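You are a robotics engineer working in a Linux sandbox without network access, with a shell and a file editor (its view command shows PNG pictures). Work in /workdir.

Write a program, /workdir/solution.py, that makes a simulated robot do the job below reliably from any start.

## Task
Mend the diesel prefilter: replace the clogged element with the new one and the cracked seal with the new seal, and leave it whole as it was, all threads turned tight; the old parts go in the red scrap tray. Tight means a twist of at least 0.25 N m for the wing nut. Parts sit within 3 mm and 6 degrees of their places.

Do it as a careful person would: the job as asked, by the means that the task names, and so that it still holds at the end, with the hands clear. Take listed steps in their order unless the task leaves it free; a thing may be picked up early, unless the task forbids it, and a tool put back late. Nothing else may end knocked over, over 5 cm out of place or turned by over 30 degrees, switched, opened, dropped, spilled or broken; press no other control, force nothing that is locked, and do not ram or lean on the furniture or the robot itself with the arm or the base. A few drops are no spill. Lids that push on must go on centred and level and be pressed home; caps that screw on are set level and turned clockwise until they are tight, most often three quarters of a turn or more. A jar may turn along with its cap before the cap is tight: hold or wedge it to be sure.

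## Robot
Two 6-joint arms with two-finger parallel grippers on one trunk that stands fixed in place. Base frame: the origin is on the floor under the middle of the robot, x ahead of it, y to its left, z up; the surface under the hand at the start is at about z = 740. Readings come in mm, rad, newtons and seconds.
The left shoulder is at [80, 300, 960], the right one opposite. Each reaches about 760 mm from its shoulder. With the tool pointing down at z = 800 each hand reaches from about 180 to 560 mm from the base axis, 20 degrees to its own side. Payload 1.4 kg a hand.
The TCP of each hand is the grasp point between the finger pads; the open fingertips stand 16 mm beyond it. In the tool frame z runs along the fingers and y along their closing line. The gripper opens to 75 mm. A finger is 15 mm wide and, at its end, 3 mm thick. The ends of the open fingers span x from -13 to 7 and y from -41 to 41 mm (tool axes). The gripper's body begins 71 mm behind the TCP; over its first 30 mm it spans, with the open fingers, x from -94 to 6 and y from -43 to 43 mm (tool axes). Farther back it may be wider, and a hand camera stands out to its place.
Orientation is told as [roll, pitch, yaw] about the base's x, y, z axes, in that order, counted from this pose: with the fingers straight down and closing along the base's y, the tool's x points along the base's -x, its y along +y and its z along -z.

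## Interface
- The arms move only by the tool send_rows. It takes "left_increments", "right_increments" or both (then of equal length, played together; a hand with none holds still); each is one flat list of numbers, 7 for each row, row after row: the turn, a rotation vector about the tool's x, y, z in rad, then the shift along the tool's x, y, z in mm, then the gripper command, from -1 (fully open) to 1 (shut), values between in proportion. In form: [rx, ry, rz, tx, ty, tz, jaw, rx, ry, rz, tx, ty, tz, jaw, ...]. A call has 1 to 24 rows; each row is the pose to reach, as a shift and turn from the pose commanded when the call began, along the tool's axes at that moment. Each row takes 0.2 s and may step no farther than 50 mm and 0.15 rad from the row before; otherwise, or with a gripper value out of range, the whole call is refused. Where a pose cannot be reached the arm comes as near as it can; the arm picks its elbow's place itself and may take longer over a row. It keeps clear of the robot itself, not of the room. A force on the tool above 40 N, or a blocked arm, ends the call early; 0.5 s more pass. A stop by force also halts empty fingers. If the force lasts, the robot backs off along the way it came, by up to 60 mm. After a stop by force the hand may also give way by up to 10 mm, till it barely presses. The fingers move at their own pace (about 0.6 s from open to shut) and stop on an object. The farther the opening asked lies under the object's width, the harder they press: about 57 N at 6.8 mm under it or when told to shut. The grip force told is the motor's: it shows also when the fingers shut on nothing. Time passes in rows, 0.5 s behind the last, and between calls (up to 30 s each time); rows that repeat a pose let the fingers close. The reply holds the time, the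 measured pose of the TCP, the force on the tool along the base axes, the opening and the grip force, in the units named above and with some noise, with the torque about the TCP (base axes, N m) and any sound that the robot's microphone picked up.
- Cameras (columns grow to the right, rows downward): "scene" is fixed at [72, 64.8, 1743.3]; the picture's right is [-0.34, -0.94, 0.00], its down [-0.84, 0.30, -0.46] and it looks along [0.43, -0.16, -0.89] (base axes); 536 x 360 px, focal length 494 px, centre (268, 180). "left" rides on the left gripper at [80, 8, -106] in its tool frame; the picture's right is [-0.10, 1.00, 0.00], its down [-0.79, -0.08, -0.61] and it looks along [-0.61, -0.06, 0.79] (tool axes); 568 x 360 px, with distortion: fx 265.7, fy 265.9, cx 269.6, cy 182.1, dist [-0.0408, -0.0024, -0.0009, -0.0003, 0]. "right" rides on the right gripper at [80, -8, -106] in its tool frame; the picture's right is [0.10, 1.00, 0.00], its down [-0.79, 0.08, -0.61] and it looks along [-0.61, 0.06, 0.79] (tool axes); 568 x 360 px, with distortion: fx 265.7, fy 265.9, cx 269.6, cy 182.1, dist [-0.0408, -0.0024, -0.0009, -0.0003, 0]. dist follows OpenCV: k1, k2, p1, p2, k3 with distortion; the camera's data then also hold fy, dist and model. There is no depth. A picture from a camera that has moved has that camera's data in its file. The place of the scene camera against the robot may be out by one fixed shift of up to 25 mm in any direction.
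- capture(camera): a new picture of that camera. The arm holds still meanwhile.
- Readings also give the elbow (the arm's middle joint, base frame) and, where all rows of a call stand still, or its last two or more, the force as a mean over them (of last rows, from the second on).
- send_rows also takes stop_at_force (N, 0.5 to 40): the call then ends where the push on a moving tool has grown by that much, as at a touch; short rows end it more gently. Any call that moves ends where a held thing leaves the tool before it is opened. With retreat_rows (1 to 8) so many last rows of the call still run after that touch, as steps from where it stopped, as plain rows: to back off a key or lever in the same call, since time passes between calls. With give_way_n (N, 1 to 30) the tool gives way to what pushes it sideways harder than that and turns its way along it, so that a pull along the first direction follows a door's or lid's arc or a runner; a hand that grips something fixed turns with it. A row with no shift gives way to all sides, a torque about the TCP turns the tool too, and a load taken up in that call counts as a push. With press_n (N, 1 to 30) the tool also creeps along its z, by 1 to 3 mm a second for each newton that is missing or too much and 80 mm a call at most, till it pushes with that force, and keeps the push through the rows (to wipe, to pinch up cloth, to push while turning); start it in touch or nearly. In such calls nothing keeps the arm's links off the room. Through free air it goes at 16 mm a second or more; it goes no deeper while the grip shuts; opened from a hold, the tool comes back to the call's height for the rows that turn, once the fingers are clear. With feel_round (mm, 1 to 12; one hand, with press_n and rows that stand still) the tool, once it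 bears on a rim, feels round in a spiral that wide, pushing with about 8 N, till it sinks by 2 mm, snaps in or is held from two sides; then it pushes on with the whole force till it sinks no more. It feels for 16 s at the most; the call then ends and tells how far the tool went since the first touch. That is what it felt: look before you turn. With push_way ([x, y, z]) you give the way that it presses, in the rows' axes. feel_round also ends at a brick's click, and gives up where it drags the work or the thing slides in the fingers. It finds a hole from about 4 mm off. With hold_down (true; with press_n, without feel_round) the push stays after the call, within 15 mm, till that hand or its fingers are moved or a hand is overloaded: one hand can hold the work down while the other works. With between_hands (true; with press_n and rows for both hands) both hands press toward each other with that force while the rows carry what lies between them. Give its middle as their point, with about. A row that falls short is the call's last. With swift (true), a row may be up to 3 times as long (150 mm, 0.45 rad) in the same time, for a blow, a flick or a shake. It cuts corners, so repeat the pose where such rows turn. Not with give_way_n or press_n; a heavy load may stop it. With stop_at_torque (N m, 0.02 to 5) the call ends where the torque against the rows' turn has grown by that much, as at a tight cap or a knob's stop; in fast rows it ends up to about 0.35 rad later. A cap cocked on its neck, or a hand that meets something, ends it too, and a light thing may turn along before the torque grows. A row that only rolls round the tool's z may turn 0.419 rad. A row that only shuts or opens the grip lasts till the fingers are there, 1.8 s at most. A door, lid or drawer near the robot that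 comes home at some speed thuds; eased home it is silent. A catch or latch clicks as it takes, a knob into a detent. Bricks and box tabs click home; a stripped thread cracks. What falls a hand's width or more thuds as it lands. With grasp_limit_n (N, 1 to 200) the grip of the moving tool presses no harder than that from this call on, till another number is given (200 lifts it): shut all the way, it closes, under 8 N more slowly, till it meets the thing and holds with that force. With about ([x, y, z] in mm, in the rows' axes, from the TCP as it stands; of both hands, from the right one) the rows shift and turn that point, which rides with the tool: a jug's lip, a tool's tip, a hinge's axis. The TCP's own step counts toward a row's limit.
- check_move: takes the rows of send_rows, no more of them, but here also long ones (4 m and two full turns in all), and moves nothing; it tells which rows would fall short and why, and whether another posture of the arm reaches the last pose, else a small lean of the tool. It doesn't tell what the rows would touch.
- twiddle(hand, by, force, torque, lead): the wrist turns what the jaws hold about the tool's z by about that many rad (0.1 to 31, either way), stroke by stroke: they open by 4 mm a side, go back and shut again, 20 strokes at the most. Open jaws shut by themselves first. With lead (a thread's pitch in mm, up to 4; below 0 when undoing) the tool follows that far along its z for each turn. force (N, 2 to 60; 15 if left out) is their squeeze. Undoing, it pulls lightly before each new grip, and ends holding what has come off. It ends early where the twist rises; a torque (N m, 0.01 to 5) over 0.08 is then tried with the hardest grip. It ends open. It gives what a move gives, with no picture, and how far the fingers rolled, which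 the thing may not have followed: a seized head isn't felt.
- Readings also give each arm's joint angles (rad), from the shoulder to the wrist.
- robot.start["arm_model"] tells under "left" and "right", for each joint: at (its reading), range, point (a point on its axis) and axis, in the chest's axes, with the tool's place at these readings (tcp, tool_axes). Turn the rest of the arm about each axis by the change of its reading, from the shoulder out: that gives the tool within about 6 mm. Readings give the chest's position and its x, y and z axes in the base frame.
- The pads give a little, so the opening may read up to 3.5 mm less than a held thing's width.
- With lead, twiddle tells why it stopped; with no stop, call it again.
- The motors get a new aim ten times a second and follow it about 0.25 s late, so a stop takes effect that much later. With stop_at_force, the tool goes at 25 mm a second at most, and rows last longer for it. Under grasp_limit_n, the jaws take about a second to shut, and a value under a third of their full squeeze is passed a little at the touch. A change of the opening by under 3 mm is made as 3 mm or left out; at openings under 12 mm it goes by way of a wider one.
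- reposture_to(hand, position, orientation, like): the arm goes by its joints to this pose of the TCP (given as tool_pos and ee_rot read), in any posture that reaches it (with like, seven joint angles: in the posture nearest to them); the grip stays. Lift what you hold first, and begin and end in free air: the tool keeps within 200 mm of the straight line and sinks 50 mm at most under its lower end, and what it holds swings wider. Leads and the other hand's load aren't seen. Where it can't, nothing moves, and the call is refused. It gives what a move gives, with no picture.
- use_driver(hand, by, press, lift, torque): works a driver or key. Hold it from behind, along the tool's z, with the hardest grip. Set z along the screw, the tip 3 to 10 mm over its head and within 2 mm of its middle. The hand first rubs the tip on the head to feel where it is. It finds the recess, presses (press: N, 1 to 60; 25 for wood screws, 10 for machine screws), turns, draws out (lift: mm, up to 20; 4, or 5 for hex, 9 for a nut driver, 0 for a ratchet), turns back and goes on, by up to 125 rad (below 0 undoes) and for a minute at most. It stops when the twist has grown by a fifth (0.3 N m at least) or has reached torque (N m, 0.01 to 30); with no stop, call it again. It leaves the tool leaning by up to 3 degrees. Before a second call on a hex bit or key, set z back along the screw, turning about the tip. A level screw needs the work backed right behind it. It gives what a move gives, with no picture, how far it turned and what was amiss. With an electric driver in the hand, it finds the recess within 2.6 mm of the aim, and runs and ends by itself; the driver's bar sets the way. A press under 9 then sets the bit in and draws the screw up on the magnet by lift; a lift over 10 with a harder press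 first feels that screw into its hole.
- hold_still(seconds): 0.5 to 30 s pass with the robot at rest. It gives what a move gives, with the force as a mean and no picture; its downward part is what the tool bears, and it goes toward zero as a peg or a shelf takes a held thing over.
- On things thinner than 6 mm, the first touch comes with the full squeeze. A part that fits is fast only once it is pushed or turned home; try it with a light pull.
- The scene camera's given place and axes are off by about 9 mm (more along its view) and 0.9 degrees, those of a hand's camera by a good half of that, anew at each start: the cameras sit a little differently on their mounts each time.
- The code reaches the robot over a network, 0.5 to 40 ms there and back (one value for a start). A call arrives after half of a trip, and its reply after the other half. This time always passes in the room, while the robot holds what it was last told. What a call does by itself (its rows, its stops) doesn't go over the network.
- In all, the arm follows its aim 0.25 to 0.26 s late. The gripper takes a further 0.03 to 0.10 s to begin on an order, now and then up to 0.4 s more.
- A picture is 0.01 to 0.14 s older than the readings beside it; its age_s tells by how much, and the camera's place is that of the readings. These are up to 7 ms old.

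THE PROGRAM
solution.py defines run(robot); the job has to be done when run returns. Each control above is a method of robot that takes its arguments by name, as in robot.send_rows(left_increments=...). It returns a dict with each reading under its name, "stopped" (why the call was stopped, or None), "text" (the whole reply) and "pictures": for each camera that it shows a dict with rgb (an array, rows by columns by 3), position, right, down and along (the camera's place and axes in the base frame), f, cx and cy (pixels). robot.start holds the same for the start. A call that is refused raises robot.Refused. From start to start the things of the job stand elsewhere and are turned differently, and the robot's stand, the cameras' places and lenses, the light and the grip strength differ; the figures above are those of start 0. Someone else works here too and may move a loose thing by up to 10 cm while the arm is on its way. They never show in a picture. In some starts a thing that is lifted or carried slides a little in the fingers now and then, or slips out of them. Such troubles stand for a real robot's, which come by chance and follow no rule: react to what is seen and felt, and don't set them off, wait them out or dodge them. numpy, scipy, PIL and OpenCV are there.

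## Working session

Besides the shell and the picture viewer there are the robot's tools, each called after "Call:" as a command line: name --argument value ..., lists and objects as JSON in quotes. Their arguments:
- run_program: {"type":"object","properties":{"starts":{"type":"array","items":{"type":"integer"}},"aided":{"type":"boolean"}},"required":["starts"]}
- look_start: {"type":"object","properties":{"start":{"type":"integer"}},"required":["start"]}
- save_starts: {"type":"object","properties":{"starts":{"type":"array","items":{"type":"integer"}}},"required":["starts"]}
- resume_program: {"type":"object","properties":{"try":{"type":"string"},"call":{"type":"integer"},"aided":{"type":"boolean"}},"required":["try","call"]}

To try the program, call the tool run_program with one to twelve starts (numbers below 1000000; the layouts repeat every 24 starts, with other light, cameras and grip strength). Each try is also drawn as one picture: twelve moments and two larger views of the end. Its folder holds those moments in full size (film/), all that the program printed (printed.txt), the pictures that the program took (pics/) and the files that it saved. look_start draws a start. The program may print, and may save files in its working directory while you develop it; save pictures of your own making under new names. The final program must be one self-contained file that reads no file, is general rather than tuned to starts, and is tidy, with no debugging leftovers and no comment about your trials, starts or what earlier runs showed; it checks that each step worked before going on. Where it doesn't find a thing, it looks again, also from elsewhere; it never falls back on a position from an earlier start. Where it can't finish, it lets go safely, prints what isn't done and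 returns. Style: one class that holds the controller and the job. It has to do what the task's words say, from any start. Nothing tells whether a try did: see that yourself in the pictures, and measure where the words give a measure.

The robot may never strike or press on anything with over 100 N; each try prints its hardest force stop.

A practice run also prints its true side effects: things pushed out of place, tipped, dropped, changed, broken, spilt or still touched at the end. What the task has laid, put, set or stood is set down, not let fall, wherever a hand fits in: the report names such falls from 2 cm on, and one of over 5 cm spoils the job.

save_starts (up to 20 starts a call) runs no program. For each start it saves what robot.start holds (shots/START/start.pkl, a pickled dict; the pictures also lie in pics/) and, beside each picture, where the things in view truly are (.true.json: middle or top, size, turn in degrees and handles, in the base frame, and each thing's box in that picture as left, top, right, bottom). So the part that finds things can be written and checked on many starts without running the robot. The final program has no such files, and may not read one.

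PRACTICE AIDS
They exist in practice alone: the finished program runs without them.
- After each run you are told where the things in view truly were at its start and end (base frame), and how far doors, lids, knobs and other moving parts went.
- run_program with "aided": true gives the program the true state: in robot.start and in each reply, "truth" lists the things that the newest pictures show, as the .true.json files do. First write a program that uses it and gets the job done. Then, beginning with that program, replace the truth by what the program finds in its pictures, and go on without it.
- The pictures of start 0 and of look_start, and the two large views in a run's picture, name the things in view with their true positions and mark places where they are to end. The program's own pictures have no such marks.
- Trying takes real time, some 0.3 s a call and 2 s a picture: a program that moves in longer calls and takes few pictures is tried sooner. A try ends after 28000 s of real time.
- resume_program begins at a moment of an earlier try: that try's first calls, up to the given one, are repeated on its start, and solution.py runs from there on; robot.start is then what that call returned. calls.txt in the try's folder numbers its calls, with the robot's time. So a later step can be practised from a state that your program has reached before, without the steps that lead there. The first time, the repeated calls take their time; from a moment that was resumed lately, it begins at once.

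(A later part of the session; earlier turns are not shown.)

```bash
cd /workdir && cat src/60_handle.py src/70_job.py src/90_run.py
```

```text
    # ------------------------------------------------------------ picking and placing

    def lower(self, arm, goal, tolerance=1.0, point=(0, 0, 0), short=10):
        """Come down on a pose: settle just short of it, between the fingers' planes, then go on."""
        start = self.goal_tool(arm)
        stopped = self.glide(arm, self.backed_off(goal, short), 15)
        if stopped or np.linalg.norm(gap(self.tool(arm), self.goal_tool(arm))[:3]) > 15:
            self.glide(arm, start)
            raise Setback("something is in the hand's way")
        self.settle(arm, self.backed_off(goal, short), tolerance, point)

    @staticmethod
    def backed_off(tool, by):
        return shifted(by * unit(Z - tool[2, 1] * tool[:3, 1])) @ tool

    def withdraw(self, arm, top):
        """Take the open fingers off a part, and rise to a pose above it."""
        self.glide(arm, self.backed_off(self.tool(arm), 16), 15)
        self.glide(arm, top, 25)

    def pick(self, name, plan):
        """Look closely at a part, grip it and lift it clear."""
        arm, grip, on_stud = plan.arm, plan.grip, self.on_stud(name)
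        before = self.things[name]
        top = self.way_out(plan.start, plan.start @ grip.tool)[-1]
        self.travel(arm, top, grip.gape)
        view = self.look_round(arm)
        if not on_stud:
            there = self.measure(view, name) and np.linalg.norm(gap(before, self.things[name])[:3]) < 12
            if not (self.review(view, but=[name]) and there):
                raise Setback(f"the {name} or something near it has moved")
        spin = np.linalg.inv(before) @ plan.start
        tool = self.things[name] @ spin @ grip.tool
        try:
            self.lower(arm, tool, short=14)
            self.insist(self.glide(arm, shifted(-4 * grip.backed * Z) @ tool, 8))
            if not grip.backed:
                within = 1.4 if name in RINGS else 2.5
                self.settle(arm, tool, within, 11 * Z, within, tries=3)
            opening = self.jaws(arm, 0, grasp_limit_n=grip.force)
            if abs(opening - grip.width) > 3:
                raise Setback(f"the fingers did not get hold of the {name}")
        except Setback:
            self.jaws(arm, grip.gape)
            self.withdraw(arm, top)
            raise
        hold, held = np.linalg.inv(grip.tool), self.tool(arm)
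        off = (np.linalg.inv(held) @ self.things.pop(name) - hold)[:3, 3]
        arm.load, arm.grip, arm.hold = name, grip, shifted(off * (1, 0, 1)) @ hold
        self.insist(self.glide(arm, shifted((top[2, 3] - held[2, 3]) * Z) @ held, 14))
        self.trim(arm)

    def check_load(self, arm, view):
        """Measure how the part sits in the fingers: much as before, or slid and swung between them."""
        def slid(change):
            return shifted(10 * Z) @ change @ shifted(-10 * Z) @ arm.hold

        name, tool = arm.load, self.view_tool(view)
        sizes = (1.5, 0.4, 1.5, 0.05, 0.05, 0.03) if name in RINGS else (1.5, 0.4, 1.5, 0.01, 0.05, 0.01)
        root = 100 * gap(arm.hold, slid(step(np.diag(sizes) / 100)))
        pose, doubt = tool @ arm.hold, root.T @ root
        near = self.recognise(view, name, pose, doubt, pose)
        starts = [None, near.pose]
        if near.share < 0.75:
            swings, drops = grid([-0.2, 0, 0.2], np.arange(0, SHAPES[name].bounds[1][2] / 3.5, 5)).T
            starts += list(tool @ slid(turned(Y, swings)) @ shifted(np.outer(drops, -Z)))
        far = self.best(self.recognise(view, name, pose, 16 * doubt, start) for start in starts)
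        fit = far if far.merit > near.merit + 0.06 else near
        if fit.share > 0.5 and fit.count > 15:
            arm.hold = np.linalg.inv(tool) @ fit.pose

    def bring_over(self, arm, places, costs):
        """Carry the load over the best of these places. Returns that place, or None."""
        for _ in range(4):
            tool = np.linalg.inv(arm.hold)
            place = self.best_stance(arm, arm.load, tool, arm.grip.gape, places, costs)[1]
            if place is None:
                return None
            self.travel(arm, self.way_out(place, place @ tool)[-1])
            view = self.look_round(arm)
            self.check_load(arm, view)
            if not self.review(view):
                raise Setback("something has moved near the place")
            if np.linalg.norm(gap(np.eye(4), arm.hold @ tool) / np.repeat([5, 0.1], 3)) < 1:
                return place
        raise Setback(f"the {arm.load} does not sit still in the fingers")

    def let_go(self, arm, place, top):
        """Release the load where it stands, and rise."""
        if np.linalg.norm(gap(self.tool(arm), self.goal_tool(arm))[:3]) > 2 or arm.load == "bowl":
            self.retrim(arm, np.zeros(6))
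            self.glide(arm, shifted(-0.5 * Z) @ self.tool(arm))
        self.things[arm.load], arm.load = place, None
        self.jaws(arm, arm.grip.gape)
        self.withdraw(arm, top)

    def set_down(self, arm, place):
        """Stand the load on the bench or in the tray, from just above."""
        tool, top = place @ np.linalg.inv(arm.hold), self.goal_tool(arm)
        self.lower(arm, tool, 2.5)
        self.insist(self.glide(arm, shifted((-1 if arm.load in RINGS else -4) * Z) @ tool, 6))
        self.let_go(arm, place, top)

    def thread_on(self, arm, place):
        """Lower the load over the stud, centring it before each narrow spot."""
        name, top = arm.load, self.goal_tool(arm)
        gates, end = GATES[name]

        def tool_at(foot):
            return shifted(aside + (foot - end) * Z) @ place @ np.linalg.inv(arm.hold)

        ahead, aside = unit(np.cross(top[:3, 1], Z)), 0
        self.settle(arm, tool_at(STUD_TOP + 14), 4, arm.hold[:3, 3], 8)
        for foot, mouth in gates:
            for attempt, aside in enumerate(np.outer((0, 0, 2, -2, 4, -4), ahead)):
                self.insist(self.glide(arm, tool_at(foot + 7), 14))
                if attempt or foot < STUD_TOP - 20:
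                    self.check_load(arm, self.look_round(arm))
                self.settle(arm, tool_at(foot + 5), 0.6, carry(arm.hold, mouth * Z)[0], tries=4)
                deepest = foot - 12 if foot > end + 20 else end
                self.glide(arm, tool_at(deepest - 4 * (deepest == end and name not in RINGS)), 6)
                if name == "nut":
                    self.check_load(arm, self.look_round(arm))
                off = (self.tool(arm) @ arm.hold - place)[:3, 3] - (deepest - end) * Z
                if off[2] < np.clip((foot - deepest) / 2, 3.5, 6) and (name != "nut" or np.hypot(*off[:2]) < 2.2):
                    break
            else:
                self.glide(arm, top, 14)
                raise Setback(f"the {name} does not go over the stud")
        if name in RINGS:
            self.settle(arm, tool_at(end), 0.7, arm.hold[:3, 3], 2, tries=4)
        elif deepest > end:
            self.glide(arm, tool_at(end - 4), 8)
        self.let_go(arm, place, top)

    def arrived(self, name, goal):
        """Whether a part, as last seen, lies where it should."""
        pose = self.things[name]
        if goal == "tray":
            x, y, z = carry(np.linalg.inv(self.things["tray"]), self.middle(name))[0]
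            return abs(x) < 50 and abs(y) < 80 and z < (20 if name in RINGS else 42)
        if goal == "bench":
            return distance(SHAPES["head"], carry(np.linalg.inv(self.things["head"]), self.middle(name)))[0] > 55
        off = gap(self.things["head"], pose)
        if name in RINGS:
            return np.hypot(*off[:2]) < 7 and lean(pose) < 0.4 and self.clasping(name, 1) is not None
        highest = GATES[name][1] + (3 if name == "nut" else 6.5)
        return np.hypot(*off[:2]) < 4 and off[2] < highest and lean(pose) < 0.2

    def transfer(self, name, goal):
        """Bring a part to the bench, the tray or the stud, by way of the bench if need be."""
        for _ in range(6):
            arm = next((arm for arm in self.arms if arm.load == name), None)
            if goal == "tray" and (not arm or goal not in self.things):
                self.locate("tray")
            if not arm:
                self.locate(name)
                if self.arrived(name, goal):
                    return
                choices = self.destinations(name, self.middle(name), goal, self.fallen(name))
                plan = next(filter(None, (self.plan(name, where, *stances) for where, stances in choices)), None)
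                if not plan:
                    raise Setback(f"no hand can get at the {name}")
                self.pick(name, plan)
                arm = plan.arm
            here = (self.tool(arm) @ arm.hold)[:3, 3]
            for where, stances in self.destinations(name, here, goal, arm.grip.makeshift):
                place = self.bring_over(arm, *stances)
                if place is not None:
                    (self.thread_on if where == "stud" else self.set_down)(arm, place)
                    break
            else:
                raise Setback(f"the {name} cannot be put down as it is held")
        raise Setback(f"the {name} does not stay where it is put")

    # ------------------------------------------------------------ the job

    def fit_arms(self):
        """The arms that are calibrated well enough to work with."""
        return [arm for arm in self.arms if len(arm.sightings) >= 5]

    def find_filter(self, arm):
        """Look over the bench from high up until the filter's head is in view."""
        for x, y, heading, tilt in ((280, 180, -0.6, 0.2), (300, 250, 0.1, 0.2), (280, 100, -0.9, 0.35)):
            self.travel(arm, tool_pose([x, arm.side * y, BENCH + 320], arm.side * heading, tilt), OPEN)
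            self.jaws(arm, OPEN, 1)
            view = self.look(arm)
            self.sight_fingers(view)
            fit = self.best(self.search(view, "head"))
            if fit and fit.count > 80:
                if "head" not in self.things:
                    self.things["head"] = frame(bearing(fit.pose[:3, 0]) * Z, [*fit.pose[:2, 3], BENCH])
                    self.things.update({name: self.seat(name) for name in SEATS if "new" not in name})
                if self.sight_head(view, ("head", "bowl"), fit.pose):
                    return view
        return None

    def calibrate_on_filter(self, arm):
        """Look at the filter from several sides, to learn this arm's errors."""
        head, views = self.things["head"][:3, 3], []
        leans, nearer = np.r_[np.arange(0, 0.6, 0.1), [0.6] * 6], np.r_[[0] * 6, range(0, 150, 25)]
        drawn_in = frame(np.outer(leans, -Y), np.outer(nearer, -X)) @ shifted(np.outer(60 * leans, Z))
        for heading, tilt, back, up in ((0, 0.4, 50, 180), (0, 0.75, 100, 130), (1, 0.35, 30, 150),
                                        (1.6, 0, -10, 130), (0, 0.15, 0, 130), (-1, 0.35, 30, 150),
                                        (-1.6, 0, -10, 130)):
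            poses = (frame(bearing(head - arm.shoulder) * Z, head + 80 * Z) @ drawn_in
                     @ turned(Z, heading) @ tool_pose([-back, 0, up], 0, tilt))
            usable = np.isfinite(self.strain(arm, poses[:, None], OPEN, margin=15))
            if usable.any():
                self.travel(arm, poses[usable.argmax()])
                self.jaws(arm, OPEN, 1)
                views.append(self.look(arm))
                self.sight_fingers(views[-1])
                self.sight_head(views[-1], ("head", "bowl"))
        return views

    def survey(self):
        """Find the filter, calibrate both arms on it, and find the other things."""
        for arm in self.arms[::-1]:
            view = arm not in self.fit_arms() and self.find_filter(arm)
            if view:
                views = [view] + self.calibrate_on_filter(arm)
                if arm in self.fit_arms():
                    self.surveys += views[:2]
        if not self.fit_arms():
            raise Setback("the filter is nowhere to be seen")
        self.last_seen = self.middle("head")
        self.spot(self.surveys, "leaflet")
        for name in ("tray", "new element", "new seal"):
            if not self.spot(self.surveys, name):
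                self.locate(name)

    def sight_nut(self, arm):
        """Look down on the nut on the stud. Returns the heading across its wings, and its height."""
        head = self.things["head"][:3, 3]
        for side in (0, 0.9, -0.9):
            above = tool_pose(head + 208 * Z, self.outward(arm) + side, 0.3)
            self.travel(arm, self.within_reach(arm, above), OPEN)
            if self.measure_on_stud(self.look_round(arm), "nut") and self.arrived("nut", "stud"):
                nut = self.things["nut"]
                return bearing(nut[:3, 0]), np.clip(nut[2, 3] - BENCH, SEATS["nut"], NUT_FREE)
        raise Setback("the nut is not on the stud")

    def outward(self, arm):
        return bearing(self.middle("head") - arm.shoulder)

    def on_nut(self, arm, heading, foot):
        """The tool's pose with the tips of the nut's wings between the pads."""
        tool = tool_pose(self.things["head"][:3, 3] + (foot + 20.5) * Z, heading, 0.2)
        return self.within_reach(arm, tool) @ shifted(3 * X)

    def straddle_nut(self, arm, heading, foot):
        self.travel(arm, self.on_nut(arm, heading, foot + 32), NUT_GAPE)
        self.insist(self.glide(arm, self.on_nut(arm, heading, foot), 10))
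        self.settle(arm, self.on_nut(arm, heading, foot), 0.7)

    def swing(self, arm, start, end, foot, rows, **options):
        """Turn the tool about the stud. Returns why it was stopped, or None."""
        headings = np.linspace(start, end, rows + 1)[1:]
        return self.send(arm, self.solve(arm, self.on_nut(arm, headings, foot))[0], **options)

    def regrip_nut(self, arm, start, end, foot):
        """Let go of the nut, swing back half a turn and take its tips again."""
        headings = np.r_[start, np.linspace(start, end, 10), end, end, end]
        self.insist(self.send(arm, self.solve(arm, self.on_nut(arm, headings, foot))[0],
                              [NUT_GAPE] * 12 + [NUT_PINCH] * 2, swift=True))

    def leave_nut(self, arm):
        self.jaws(arm, NUT_GAPE)
        self.glide(arm, self.within_reach(arm, shifted(34 * Z) @ self.tool(arm)))

    def unscrew(self):
        """Undo the nut in half turns until it lifts off the stud, and keep hold of it."""
        arm, grip = self.nearest_arm(self.middle("head")), GRIPS["nut"][0]
        end = self.outward(arm) + np.pi / 2
        for _ in range(6):
            heading, foot = self.sight_nut(arm)
            turn = (end - heading - 0.25) % np.pi + 0.25
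            self.straddle_nut(arm, end - turn, foot)
            self.jaws(arm, NUT_SQUEEZE, grasp_limit_n=200)
            for stroke in range(5):
                if stroke:
                    turn = np.pi
                    self.regrip_nut(arm, end, end - turn, foot)
                self.insist(self.swing(arm, end - turn, end, foot, 10 if stroke else 20, swift=True))
                foot = min(foot + PITCH * turn / (2 * np.pi), NUT_FREE)
                if foot > NUT_FREE - 0.8:
                    held = self.tool(arm)
                    self.glide(arm, self.on_nut(arm, end, foot + 11), 6)
                    if (self.tool(arm) - held)[2, 3] > 6 and abs(self.opening(arm) - grip.width) < 2:
                        del self.things["nut"]
                        nut = frame(end * Z, self.things["head"][:3, 3] + foot * Z)
                        arm.load, arm.grip, arm.hold = "nut", grip, np.linalg.inv(held) @ nut
                        return
                    self.glide(arm, self.on_nut(arm, end, foot))
            self.leave_nut(arm)
        raise Setback("the nut does not come off")

    def screw_on(self):
        """Put the nut on the stud, run it down in half turns and tighten it."""
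        self.transfer("nut", "stud")
        arm, snug = self.nearest_arm(self.middle("head")), False
        end = self.outward(arm) - np.pi / 2
        for _ in range(9):
            heading, foot = self.sight_nut(arm)
            turn = (heading - end - 0.25) % np.pi + 0.25
            self.straddle_nut(arm, end + turn, foot)
            if snug and self.tighten(arm, end + turn, foot):
                return
            snug = not snug and self.run_down(arm, end + turn, end, foot)
        raise Setback("the nut does not get tight")

    def run_down(self, arm, start, end, foot):
        """Give the nut a few half turns, pressing at first. Returns whether it has met the bowl."""
        self.jaws(arm, NUT_PINCH, grasp_limit_n=200)
        stopped = self.swing(arm, start, end, foot - 6 * (foot > NUT_FREE - 2), 24, stop_at_torque=0.15)
        for _ in range(4):
            if not stopped:
                foot = max(foot - PITCH / 2, SEATS["nut"])
                self.regrip_nut(arm, end, end + np.pi, foot)
                stopped = self.swing(arm, end + np.pi, end, foot, 23, stop_at_torque=0.15)
        self.leave_nut(arm)
        return bool(stopped)

    def tighten(self, arm, heading, foot):
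        """Twist the nut home. Returns whether it took the torque and has stayed there."""
        self.jaws(arm, NUT_SQUEEZE, grasp_limit_n=200)
        torque = float(np.clip(0.0095 * self.read(arm, "finger_force"), 0.38, 0.5))
        stopped = self.swing(arm, heading, heading - 0.55, foot, 22, stop_at_torque=torque) or ""
        reached = bearing(self.tool(arm)[:3, 1]) - np.pi / 2
        self.leave_nut(arm)
        heading, foot = self.sight_nut(arm)
        return "torque" in stopped and wrap(heading - reached, np.pi) < 0.15 and foot < SEATS["nut"] + 3

    def clasping(self, name, side):
        """Two ways up from a grip across a seal: as it lies, and level in its seat. None if no room."""
        arm, seat, ring = self.nearest_arm(self.middle("head")), self.seat(name), self.things[name]
        ring = frame(unit(np.cross(Z, ring[:3, 2])) * lean(ring), ring[:3, 3])
        places = np.array([ring, shifted(seat[:3, 3])]) @ turned(Z, SPINS)[:, None]
        ways = self.way_out(places, places @ CLASP)
        cost = self.strain(arm, ways.reshape(len(SPINS), -1, 4, 4), OPEN, [name])
        cost += 3 * wrap(SPINS - self.outward(arm) - 1.3 * side) ** 2
        return ways[cost.argmin()] if np.isfinite(cost.min()) else None

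    def clasp_seal(self, name, side):
        """Come down round the stud and grip a seal across, where the stud keeps it round.

        Returns the arm and its way up from the pose that holds the seal level in its seat.
        """
        arm, ways = self.nearest_arm(self.middle("head")), self.clasping(name, side)
        if ways is None:
            raise Setback(f"the hand has no room round the {name}")
        way, level = ways
        self.travel(arm, way[-1], OPEN)
        self.settle(arm, way[-1], 3, height=8)
        self.lower(arm, way[0], short=14)
        self.insist(self.glide(arm, way[0], 8))
        self.settle(arm, way[0], 1, height=2.5, tries=3)
        if abs(self.jaws(arm, 0, grasp_limit_n=200) - 56) > 3:
            self.unclasp(arm, way)
            raise Setback(f"the fingers did not get hold of the {name}")
        return arm, level

    def unclasp(self, arm, way):
        self.jaws(arm, OPEN)
        self.glide(arm, way[-1], 20)

    def seated(self, name, within):
        """Whether a seal, as last seen, lies in its seat all round."""
        off = carry(np.linalg.inv(self.seat(name)) @ self.things[name], circle(SEAL_RADIUS, 0, 8))
        return self.on_stud(name) and off[:, 2].max() < within

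    def unseat_old_seal(self):
        """Pull the old seal out of its seat, and leave it lying loosely on the spigot."""
        if self.setbacks:
            self.locate("old seal")
        for side in (1, -1, 1):
            if not self.seated("old seal", 8):
                return
            arm, way = self.clasp_seal("old seal", side)
            for pull in (28, 45, 62, 80):
                self.glide(arm, shifted(pull * Z) @ way[0], 12)
                if (self.tool(arm) - way[0])[2, 3] > max(pull / 2, 16):
                    break
            self.settle(arm, shifted(14.5 * Z) @ way[0], 0.8, 7 * Z, 1.5)
            self.unclasp(arm, way)
            self.locate("old seal")
        raise Setback("the old seal is still in its seat")

    def fit_new_seal(self):
        """Lay the new seal on the spigot, level it and push it home, from both sides."""
        self.transfer("new seal", "stud")
        for attempt, side in enumerate((1, -1, 1, -1)):
            arm, way = self.clasp_seal("new seal", side)
            rise = (self.things["new seal"] - self.seat("new seal"))[2, 3]
            self.glide(arm, shifted((rise + 3 * (rise > 7)) * Z) @ way[0], 8)
            self.send(arm, self.paced(arm, self.bearing_down(arm, way[0], 30 + 2 * attempt), 8))
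            self.jaws(arm, 0, 3)
            self.send(arm, self.paced(arm, self.bearing_down(arm, way[0], 1), 20))
            self.unclasp(arm, way)
            self.locate("new seal")
            if self.seated("new seal", 4) and attempt:
                return
        raise Setback("the new seal is not home in its seat")

    def clear_away(self):
        """Put down whatever is still held, and take both hands away."""
        for arm in self.arms:
            if arm.load:
                self.transfer(arm.load, "bench")
        for arm in self.arms:
            self.go_home(arm)

    def persist(self, action, *arguments):
        """Do a step, anew after each setback. Returns whether it got done."""
        for self.setbacks in range(8):
            try:
                action(*arguments)
                return True
            except (Setback, self.robot.Refused) as trouble:
                print(f"Setback: {trouble}")
        return False

    def mend(self):
        steps = [
            ("find the filter and the new parts", self.survey),
            ("unscrew the wing nut", self.unscrew),
            ("put the wing nut aside", self.transfer, "nut", "bench"),
            ("take off the bowl", self.transfer, "bowl", "bench"),
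            ("take off the collar", self.transfer, "collar", "bench"),
            ("put the clogged element in the tray", self.transfer, "old element", "tray"),
            ("pull off the cracked seal", self.unseat_old_seal),
            ("put the cracked seal in the tray", self.transfer, "old seal", "tray"),
            ("fit the new seal", self.fit_new_seal),
            ("fit the new element", self.transfer, "new element", "stud"),
            ("put the collar back", self.transfer, "collar", "stud"),
            ("put the bowl back", self.transfer, "bowl", "stud"),
            ("screw the wing nut tight", self.screw_on)]
        while steps and self.persist(*steps[0][1:]):
            del steps[0]
        self.persist(self.clear_away)
        print("Not done: " + "; ".join(what for what, *_ in steps) if steps else "The filter is mended.")


def run(robot):
    PrefilterMender(robot).mend()
```

```bash
cd /workdir && cat dev/full.py dev/drop.py; cat dev/tb; cat dev/dryall; cat dev/ed.py
```

```text
TN={'new seal':'new seal','new element':'new element','collar':'element collar','bowl':'filter bowl','nut':'wing nut','old element':'clogged element','old seal':'cracked seal','rest':'seal rest','tray':'red scrap tray','leaflet':'leaflet'}
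HT={'new seal':6,'old seal':6,'new element':60,'old element':60,'collar':19,'bowl':92,'nut':23,'rest':12,'tray':30,'leaflet':265}
TRACE = []; _print = print
class Quit(BaseException): pass
def print(*a):
    TRACE.append(' '.join(map(str, a)))
    if TRACE[-1].startswith('Setback') and sum(x.startswith('Setback') for x in TRACE) > LIMIT: raise Quit
class Dev(PrefilterMender):
    def log(s, *a): print(s.robot.n, 't%.0f' % s.reading['clock'], *a)
    def err(s, name, pose):
        H = s.things['head']; p = carry(np.linalg.inv(H) @ pose, HT[name] / 2 * Z)[0]; out = f'at {p.round(1)} lean {np.degrees(lean(pose)):.0f}'
        t = s.robot.truth.get(TN[name]); fresh = any(x['name'] == TN[name] for x in s.robot.log[-1][2].get('truth') or [])
        if 'filter bowl' in s.robot.truth and not hasattr(s, 'fc'): s.fc = np.r_[s.robot.truth['filter bowl']['centre'][:2], BENCH]
        if t and fresh and hasattr(s, 'fc'):
            out += f" err {(p - (np.r_[t['centre'][:2], sum(t['foot_top_z']) / 2] - s.fc)).round(1)} tilt {t['tilt']}"
            if name == 'nut': out += ' yawerr %.0f' % np.degrees(wrap(gap(H, pose)[5] - np.radians(t['yaw'] + 90), np.pi))
        return out
    def recognise(s, *a, **k): f = super().recognise(*a, **k); s.__dict__.setdefault('_f', []).append(f); s._f = s._f[-12:]; return f
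    def q(s, pose):
        f = min(s._f, key=lambda f: np.abs(f.pose - pose).max()) if pose is not None else s.best(s._f); s._f = []
        return f'[{f.likeness:.2f} {f.share:.2f} {f.count}]'
    def measure(s, v, n): s._f = []; ok = super().measure(v, n); s.log('measure', n, ok, s.q(s.things[n] if ok else None), s.err(n, s.things[n])); return s.cheat(n, ok)
    def measure_on_stud(s, v, n): s._f = []; ok = super().measure_on_stud(v, n); s.log('onstud', n, ok, s.q(s.things[n] if ok else None), s.err(n, s.things.get(n, s.seat(n)))); return s.cheat(n, ok)
    def cheat(s, n, ok):
        t = s.robot.truth.get(TN[n])
        if not CHEAT or not t or t['tilt'] > 2: return ok
        P = s.things['head'] @ frame(Z * np.radians(t['yaw'] + 90), np.r_[t['centre'][:2], sum(t['foot_top_z']) / 2 - HT[n] / 2] - s.fc)
        if not ok or (n in RINGS and s.on_stud(n)): s.things[n] = P
        return True
    def spot(s, v, n): ok = super().spot(v, n); s.log('spot', n, ok, s.err(n, s.things[n]) if ok else ''); return ok
    def check_load(s, arm, v):
        h = arm.hold; s._f = []; r = super().check_load(arm, v); P = s.view_tool(v) @ arm.hold; d = gap(h, arm.hold)
        s.log('load', arm.load, s.q(P), 'change %.1f %.0f' % (np.linalg.norm(d[:3]), np.degrees(np.linalg.norm(d[3:]))), 'open', s.opening(arm), s.err(arm.load, P)); return r
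    def sight_head(s, v, *a):
        b = s.view_tool(v); ok = super().sight_head(v, *a); d = np.linalg.norm((s.view_tool(v) - b)[:3, 3])
        if not ok or d > 1.5: s.log('head', v.arm.name, ok, 'shift %.1f' % d)
        return ok
    def settle(s, arm, goal, *a, **k):
        n = s.robot.n; ok = super().settle(arm, goal, *a, **k)
        if not ok: s.log('settle FAILED', (s.tool(arm) - goal)[:3, 3])
        return ok
    def pick(s, n, plan):
        s.log('PICK', n, plan.arm.name, 'grip', [g.tool.tobytes() for g in GRIPS[n]].index(plan.grip.tool.tobytes()), 'cost %.1f' % plan.cost); super().pick(n, plan); s.log('picked', s.opening(plan.arm))
    def let_go(s, arm, place, *a): s.log('let go', arm.load, 'off', (s.tool(arm) @ arm.hold - place)[:3, 3].round(1), 'F', s.read(arm, 'force')); super().let_go(arm, place, *a)
    def send(s, arm, *a, **k):
        n = len(s.robot.log)
        try: return super().send(arm, *a, **k)
        finally:
            for _, _, o in s.robot.log[n:]:
                x = [x[:150] for x in o['text'].split('\n') if 'heard' in x or 'out of reach' in x]
                if x or o['stopped']: s.log('!!', (o['stopped'] or '')[:80], *x, '@', '/'.join(f.name for f in traceback.extract_stack()[-4:-1]))
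    def persist(s, action, *a):
        s.log('== STEP', action.__name__, *a); s.stage = getattr(s, 'stage', -1) + 1
        return s.stage < getattr(s, 'skip', 0) or super().persist(action, *a)
def finish(job):
    open('trace.txt', 'w').write('\n'.join(TRACE) + '\n'); job.robot.save()
    _print('t=%.0f' % job.reading['clock'], ' | '.join(x[:70] for x in TRACE if x.startswith(('Setback', 'Not done', 'The filter', 'Traceback')))[:400])
def run(robot):
    job = begin(robot, *RESUME, cls=Dev)
    if RESUME: job.skip, job.stage = job.stage, -1
    try: job.mend()
    except Quit: pass
    except Exception: print(traceback.format_exc())
    finally: finish(job)
RESUME = (); LIMIT = 3; CHEAT = False

# practice-only: tip parts out of the fingers, then stand them up again
Full = Dev
class Dev(Full):
    def tip(s, arm):
        n = arm.load; done = s.__dict__.setdefault('dropped', [])
        rng = np.random.default_rng(int(abs(s.things['head'][0, 3]) * 1000) + len(done))
        if n in done or n not in DROP: return
        done.append(n)
        if rng.random() > CHANCE: return
        T = s.tool(arm); c = shifted(T[:3, 3])
        for k in range(60):
            a = rng.uniform(0, 7); ang = rng.uniform(.7, 1.3) * (1 - k / 70) * (.5 if n in RINGS else 1)
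            P = c @ turned(np.array([np.cos(a), np.sin(a), 0]), np.linspace(0, ang, 5)) @ np.linalg.inv(c) @ T
            if np.isfinite(s.strain(arm, P[None], OPEN, margin=10)[0]): s.glide(arm, P[-1]); break
        s.log('TIP', n, 'ang %.1f' % ang); arm.load, s.last_seen = None, (s.tool(arm) @ arm.hold)[:3, 3]; s.jaws(arm, OPEN, 4)
        raise Setback(f'the {n} was tipped out')
    def set_down(s, arm, place): s.tip(arm); super().set_down(arm, place)
    def pick(s, n, plan):
        super().pick(n, plan)
        if 'new' in n: s.tip(plan.arm)
    def arrived(s, n, goal): return super().arrived(n, goal) and not (SHORT and goal == 'bench' and (s.fallen(n) or n not in s.__dict__.get('dropped', [])))
    def mend(s):
        if not SHORT: return super().mend()
        s.persist(s.survey); s.persist(s.unscrew)
        for n in DROP:
            s.log('== STEP', n)
            for s.setbacks in (0, 1, 2, 3, 4):
                try: s.transfer(n, 'bench'); break
                except (Setback, s.robot.Refused) as e: print('Setback:', e)
            else: print('Not done', n)
DROP = ['nut', 'bowl', 'collar', 'new element']; SHORT = True; CHANCE = 1; LIMIT = 20
#!/bin/bash
# troubles of runs matching $1
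for d in /workdir/runs/$1*; do echo "## ${d##*/}"; grep -v 'torque grew' $d/trace.txt | grep -E -B${2:-0} '^Setback|!!|FAILED|Error' | grep -v -E '^--|^Setback: a move' | cut -c1-${3:-210} | head -${4:-8}; done
#!/bin/bash
cd /workdir; export OMP_NUM_THREADS=1 OPENBLAS_NUM_THREADS=1
(python3 dev/dry.py 'range(12)' "$@" > /tmp/o1 2>&1 & sleep 2; python3 dev/dry.py 'range(12,24)' "$@" > /tmp/o2 2>&1; wait); cat /tmp/o1 /tmp/o2 | grep -v mended | uniq | sed 's/ calls cpu [0-9]*//' | cut -c1-230
def sub(p,*pairs):
    import glob; p=glob.glob(f'/workdir/src/{p}_*')[0] if isinstance(p,int) else p
    s=open(p).read()
    for a,b in zip(pairs[::2],pairs[1::2]):
        assert s.count(a)==1,(p,a,s.count(a)); s=s.replace(a,b)
    open(p,'w').write(s)
def cut(p,a,b,new):
    import glob; p=glob.glob(f'/workdir/src/{p}_*')[0] if isinstance(p,int) else p
    s=open(p).read(); i=s.index(a); j=s.index(b,i+1) if b else len(s); open(p,'w').write(s[:i]+new+s[j:])
```

```bash
cd /workdir && sed -n "/== STEP nut/,/== STEP/p" runs/050_start167/trace.txt | grep -v -E 'head (left|right)|spot .* False' | cut -c1-220 | head -60
```

```text
102 t183 == STEP nut
106 t192 load nut [0.66 0.95 60] change 0.8 0 open 45.0 at [ -62.  -183.8   55.5] lean 0 err [ 0.  -0.8  0.5] tilt 1 yawerr 1
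107 t194 TIP nut ang 0.7
Setback: the nut was tipped out
111 t201 spot nut True at [ -36.6 -200.7    9. ] lean 90 err [-3.6 -2.7  0. ] tilt 90 yawerr -8
114 t205 spot nut True at [ -32.4 -198.8    9.1] lean 90 err [ 0.6 -0.8  0.1] tilt 90 yawerr -9
114 t205 measure nut True [0.82 0.76 51] at [ -32.4 -198.8    9.1] lean 90 err [ 0.6 -0.8  0.1] tilt 90 yawerr -8
114 t205 PICK nut right grip 6 cost 10.4
117 t211 measure nut True [0.85 0.72 38] at [ -33.1 -198.     9.1] lean 90 err [-0.1  0.   0.1] tilt 90 yawerr -10
121 t216 picked 14.9
124 t221 load nut [0.62 0.80 20] change 2.6 17 open 14.7 at [ -45.5 -233.3   56.3] lean 90 err [-1.5 -1.3  2.3] tilt 91 yawerr 2
Setback: the nut cannot be put down as it is held
Setback: the nut cannot be put down as it is held
Setback: the nut cannot be put down as it is held
Setback: the nut cannot be put down as it is held
Not done nut
124 t221 == STEP bowl
```

```bash
cd /workdir && sed -n "/== STEP nut/,/== STEP/p" runs/050_start168/trace.txt | grep -v -E 'head (left|right)|spot .* False' | cut -c1-200 | head -30; echo; sed -n "/== STEP bowl/,/== STEP/p" runs/050_start166/trace.txt | grep -v -E 'head (left|right)|spot .* False' | cut -c1-200 | head -40; echo;  sed -n "/== STEP bowl/,/== STEP/p" runs/050_start175/trace.txt | grep -v -E 'head (left|right)|spot .* False' | cut -c1-200 | head -16; cat dev/p1.py; cat dev/rec.py
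```

```text
111 t189 == STEP nut
114 t193 load nut [0.64 0.95 61] change 1.4 1 open 45.0 at [-163.7   12.2   56.3] lean 0 err [2.3 2.2 0.3] tilt 0 yawerr 1
115 t195 TIP nut ang 0.7
Setback: the nut was tipped out
119 t200 spot nut True at [-151.1  -29.6    9. ] lean 90 err [-0.1  2.4 -0. ] tilt 90 yawerr 2
122 t204 spot nut True at [-149.3  -30.2    9.1] lean 90 err [1.7 1.8 0.1] tilt 90 yawerr 5
122 t204 measure nut True [0.86 0.66 33] at [-149.3  -30.3    9.1] lean 90 err [1.7 1.7 0.1] tilt 90 yawerr 5
122 t204 PICK nut right grip 18 cost 14.2
125 t211 measure nut True [0.76 0.92 58] at [-149.6  -29.8    9.2] lean 90 err [1.4 2.2 0.2] tilt 90 yawerr 5
129 t216 picked 44.3
132 t221 load nut [0.12 0.84 52] change 1.1 8 open 44.3 at [-157.4  100.7   52.5] lean 90 err [0.6 3.7 1. ] tilt 90 yawerr -47
Setback: the nut cannot be put down as it is held
Setback: the nut cannot be put down as it is held
Setback: the nut cannot be put down as it is held
Setback: the nut cannot be put down as it is held
Not done nut
132 t221 == STEP bowl

119 t213 == STEP bowl
122 t216 onstud bowl True [0.87 0.94 77] at [  0.1   0.2 102.4] lean 0 err [0.1 0.2 0.4] tilt 0
122 t216 PICK bowl left grip 0 cost 7.1
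131 t231 picked 54.2
135 t241 load bowl [0.75 0.97 60] change 2.0 1 open 54.2 at [-145.7   99.1   90.5] lean 2 err [-0.7  1.1  0.5] tilt 1
136 t243 TIP bowl ang 0.7
Setback: the bowl was tipped out
174 t328 spot bowl True at [-151.   -49.3   27.2] lean 90 err [  1.   -5.3 -13.3] tilt 109
177 t336 measure bowl False [0.69 0.36 46] at [-151.   -49.3   27.2] lean 90 err [  1.   -5.3 -13.3] tilt 109
180 t347 spot bowl True at [-154.3  -45.8   27. ] lean 91 err [ -2.3  -1.8 -13.5] tilt 109
180 t347 measure bowl True [0.77 0.44 38] at [-154.6  -45.2   26.8] lean 91 err [ -2.6  -1.2 -13.7] tilt 109
180 t347 PICK bowl right grip 13 cost 14.9
183 t356 measure bowl False [0.47 0.41 35] at [-154.6  -45.2   26.8] lean 91 err [ -2.6  -1.2 -13.7] tilt 109
Setback: the bowl or something near it has moved
186 t360 spot bowl True at [-144.7  -49.2   26.9] lean 91 err [  7.3  -5.2 -13.6] tilt 109
186 t360 measure bowl True [0.76 0.40 57] at [-151.5  -47.8   26.8] lean 91 err [  0.5  -3.8 -13.7] tilt 109
186 t360 PICK bowl right grip 14 cost 17.7
189 t368 measure bowl True [0.73 0.74 64] at [-153.3  -42.1   41. ] lean 109 err [-1.3  1.9  0.5] tilt 109
Setback: the bowl or something near it has moved
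192 t372 spot bowl True at [-152.   -49.4   28.1] lean 90 err [  0.   -5.4 -12.4] tilt 109
192 t372 measure bowl False [0.84 0.53 70] at [-152.   -49.4   28.1] lean 90 err [  0.   -5.4 -12.4] tilt 109
192 t372 spot bowl True at [-152.   -49.4   28.2] lean 90 err [  0.   -5.4 -12.3] tilt 109
195 t383 measure bowl True [0.88 0.72 93] at [-153.9  -40.2   38.3] lean 108 err [-1.9  3.8 -2.2] tilt 109
195 t383 PICK bowl right grip 14 cost 19.7
198 t391 measure bowl False [0.34 0.53 46] at [-153.9  -40.2   38.3] lean 108 err [-1.9  3.8 -2.2] tilt 109
Setback: the bowl or something near it has moved
201 t396 spot bowl True at [-148.5  -47.6   26.7] lean 91 err [  3.5  -3.6 -13.8] tilt 109
201 t396 measure bowl True [0.74 0.41 53] at [-148.1  -47.3   26.5] lean 92 err [  3.9  -3.3 -14. ] tilt 109
201 t396 PICK bowl right grip 14 cost 17.8
204 t404 measure bowl True [0.59 0.64 55] at [-149.3  -45.7   42.2] lean 108 err [ 2.7 -1.7  1.7] tilt 109
Setback: the bowl or something near it has moved
Not done bowl
204 t404 == STEP collar

171 t299 == STEP bowl
174 t303 onstud bowl True [0.75 0.78 64] at [ -0.2  -0.  102.2] lean 0 err [-0.2 -0.   0.2] tilt 0
174 t303 PICK bowl right grip 0 cost 3.7
182 t318 picked 54.7
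186 t329 load bowl [0.71 0.82 51] change 0.2 0 open 54.7 at [ -58.2 -207.2   88.9] lean 0 err [-0.2 -1.2 -0.1] tilt 0
187 t332 TIP bowl ang 1.2
Setback: the bowl was tipped out
191 t338 spot bowl True at [  39.8 -171.1   27.9] lean 90 err [ 0.8 -1.1  0.9] tilt 90
194 t343 spot bowl True at [  39.6 -169.7   28.1] lean 89 err [0.6 0.3 1.1] tilt 90
194 t343 measure bowl True [0.79 0.81 84] at [  39.6 -169.6   28.2] lean 89 err [0.6 0.4 1.2] tilt 90
Setback: no hand can get at the bowl
197 t349 spot bowl True at [  39.5 -170.3   27.8] lean 90 err [ 0.5 -0.3  0.8] tilt 90
197 t349 measure bowl True [0.77 0.62 51] at [  39.5 -170.2   27.8] lean 90 err [ 0.5 -0.2  0.8] tilt 90
Setback: no hand can get at the bowl
200 t356 spot bowl True at [  39.4 -170.1   28.1] lean 89 err [ 0.4 -0.1  1.1] tilt 90
200 t356 measure bowl True [0.79 0.82 86] at [  39.4 -170.    28.2] lean 89 err [ 0.4 -0.   1.2] tilt 90
# plan offline from a logged capture: p1.py name RUN/call...
from lg import *
k=sys.argv[1]
for a in sys.argv[2:]:
    r,n=a.split('/'); R=Run(r); j,v=R.view(int(n)); j.surveys=[v]; j.setbacks=0; j.spot([v],k); j.measure(v,k); t=time.time()
    for i,(w,st) in enumerate(j.destinations(k,j.middle(k),'stud',j.fallen(k))):
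        p=j.plan(k,w,*st)
        if p: break
    print(a,(j.middle(k)-j.things['head'][:3,3]).round(),'dest',i,p and (p.arm.name,[g is p.grip for g in GRIPS[k]].index(True),round(p.cost,1)),'%.0fs'%(time.time()-t))

# ---- development only
import pickle, time, copy, traceback, os
np.set_printoptions(precision=2, suppress=True, linewidth=170)
import copyreg; copyreg.pickle(Grip, lambda g: (SimpleNamespace, (), dict(vars(g))))
class Rec:
    def __init__(s, robot):
        s.r = robot; s.start = robot.start; s.Refused = robot.Refused; s.log = [('start', {}, robot.start)]; s.n = 0; s.truth = {}; s.job = None; s.states = {}
        s.take(robot.start)
    def take(s, o):
        for t in o.get('truth') or []: s.truth[t['name']] = t
    def __getattr__(s, name):
        def f(**k):
            if s.job is not None: s.states[s.n] = snapshot(s.job)
            o = getattr(s.r, name)(**k); s.n += 1; s.log.append((name, k, o)); s.take(o); return o
        return f
    def save(s):
        s.states[s.n] = snapshot(s.job)
        pickle.dump(dict(log=s.log, states=s.states, n=s.n), open('log.pkl', 'wb'))
def snapshot(job):
    d = {k: copy.copy(v) for k, v in vars(job).items() if k not in ('robot', 'reading', 'arms', 'random')}
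    d['arms'] = [SimpleNamespace(**{k: copy.copy(v) if isinstance(v, (list, dict)) else v for k, v in vars(a).items()}) for a in job.arms]
    d.pop('_f', 0)
    d['reading'] = job.reading; d['random'] = copy.deepcopy(job.random)
    return d
def restore(state, robot, cls=None):
    job = object.__new__(cls or PrefilterMender); vars(job).update(copy.deepcopy(state)); job.robot = robot
    for v in getattr(job, 'surveys', []): v.arm = job.arms[HANDS.index(v.arm.name)]
    return job
def begin(robot, run=None, call=None, cls=None):
    rec = Rec(robot)
    if run:
        D = pickle.load(open(f'/workdir/runs/{run}/log.pkl', 'rb')); job = restore(D['states'][call], rec, cls); rec.n = call
        for c in D['log'][:len(D['log']) - (D['n'] - call)]: rec.take(c[2])
    else: job = (cls or PrefilterMender)(rec)
    rec.job = job
    return job
def show(job, arm, tag=''):
    l = job.reading; h = arm.name; T = job.tool(arm); rel = T[:3, 3] - (job.things['head'][:3, 3] if 'head' in job.things else 0)
    extra = [x for x in l['text'].split('\n') if not x.startswith(('left_', 'right_', 'chest', 'left joints', 'right joints', 'clock', 'stopped', 'stops so'))]
    lag = job.goal_tool(arm)[:3, 3] - T[:3, 3]
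    print(job.robot.n, tag, f"t={l['clock']}", 'rel', rel.round(1), 'lag', lag.round(1), 'hd %.0f' % np.degrees(wrap(bearing(T[:3, 1]) - np.pi / 2)), 'F', l[h + '_force'], 'Tz', l[h + '_wrist_torque'][2], 'open', l[h + '_opening'], l[h + '_finger_force'], (l['stopped'] or '')[:110], extra or '')
def tr(job, *names):
    for n in names:
        t = job.robot.truth.get(n)
        if t: print('     ', n, t['centre'], 'yaw', t['yaw'], 'tilt', t['tilt'], t['foot_top_z'], t['size'])
```

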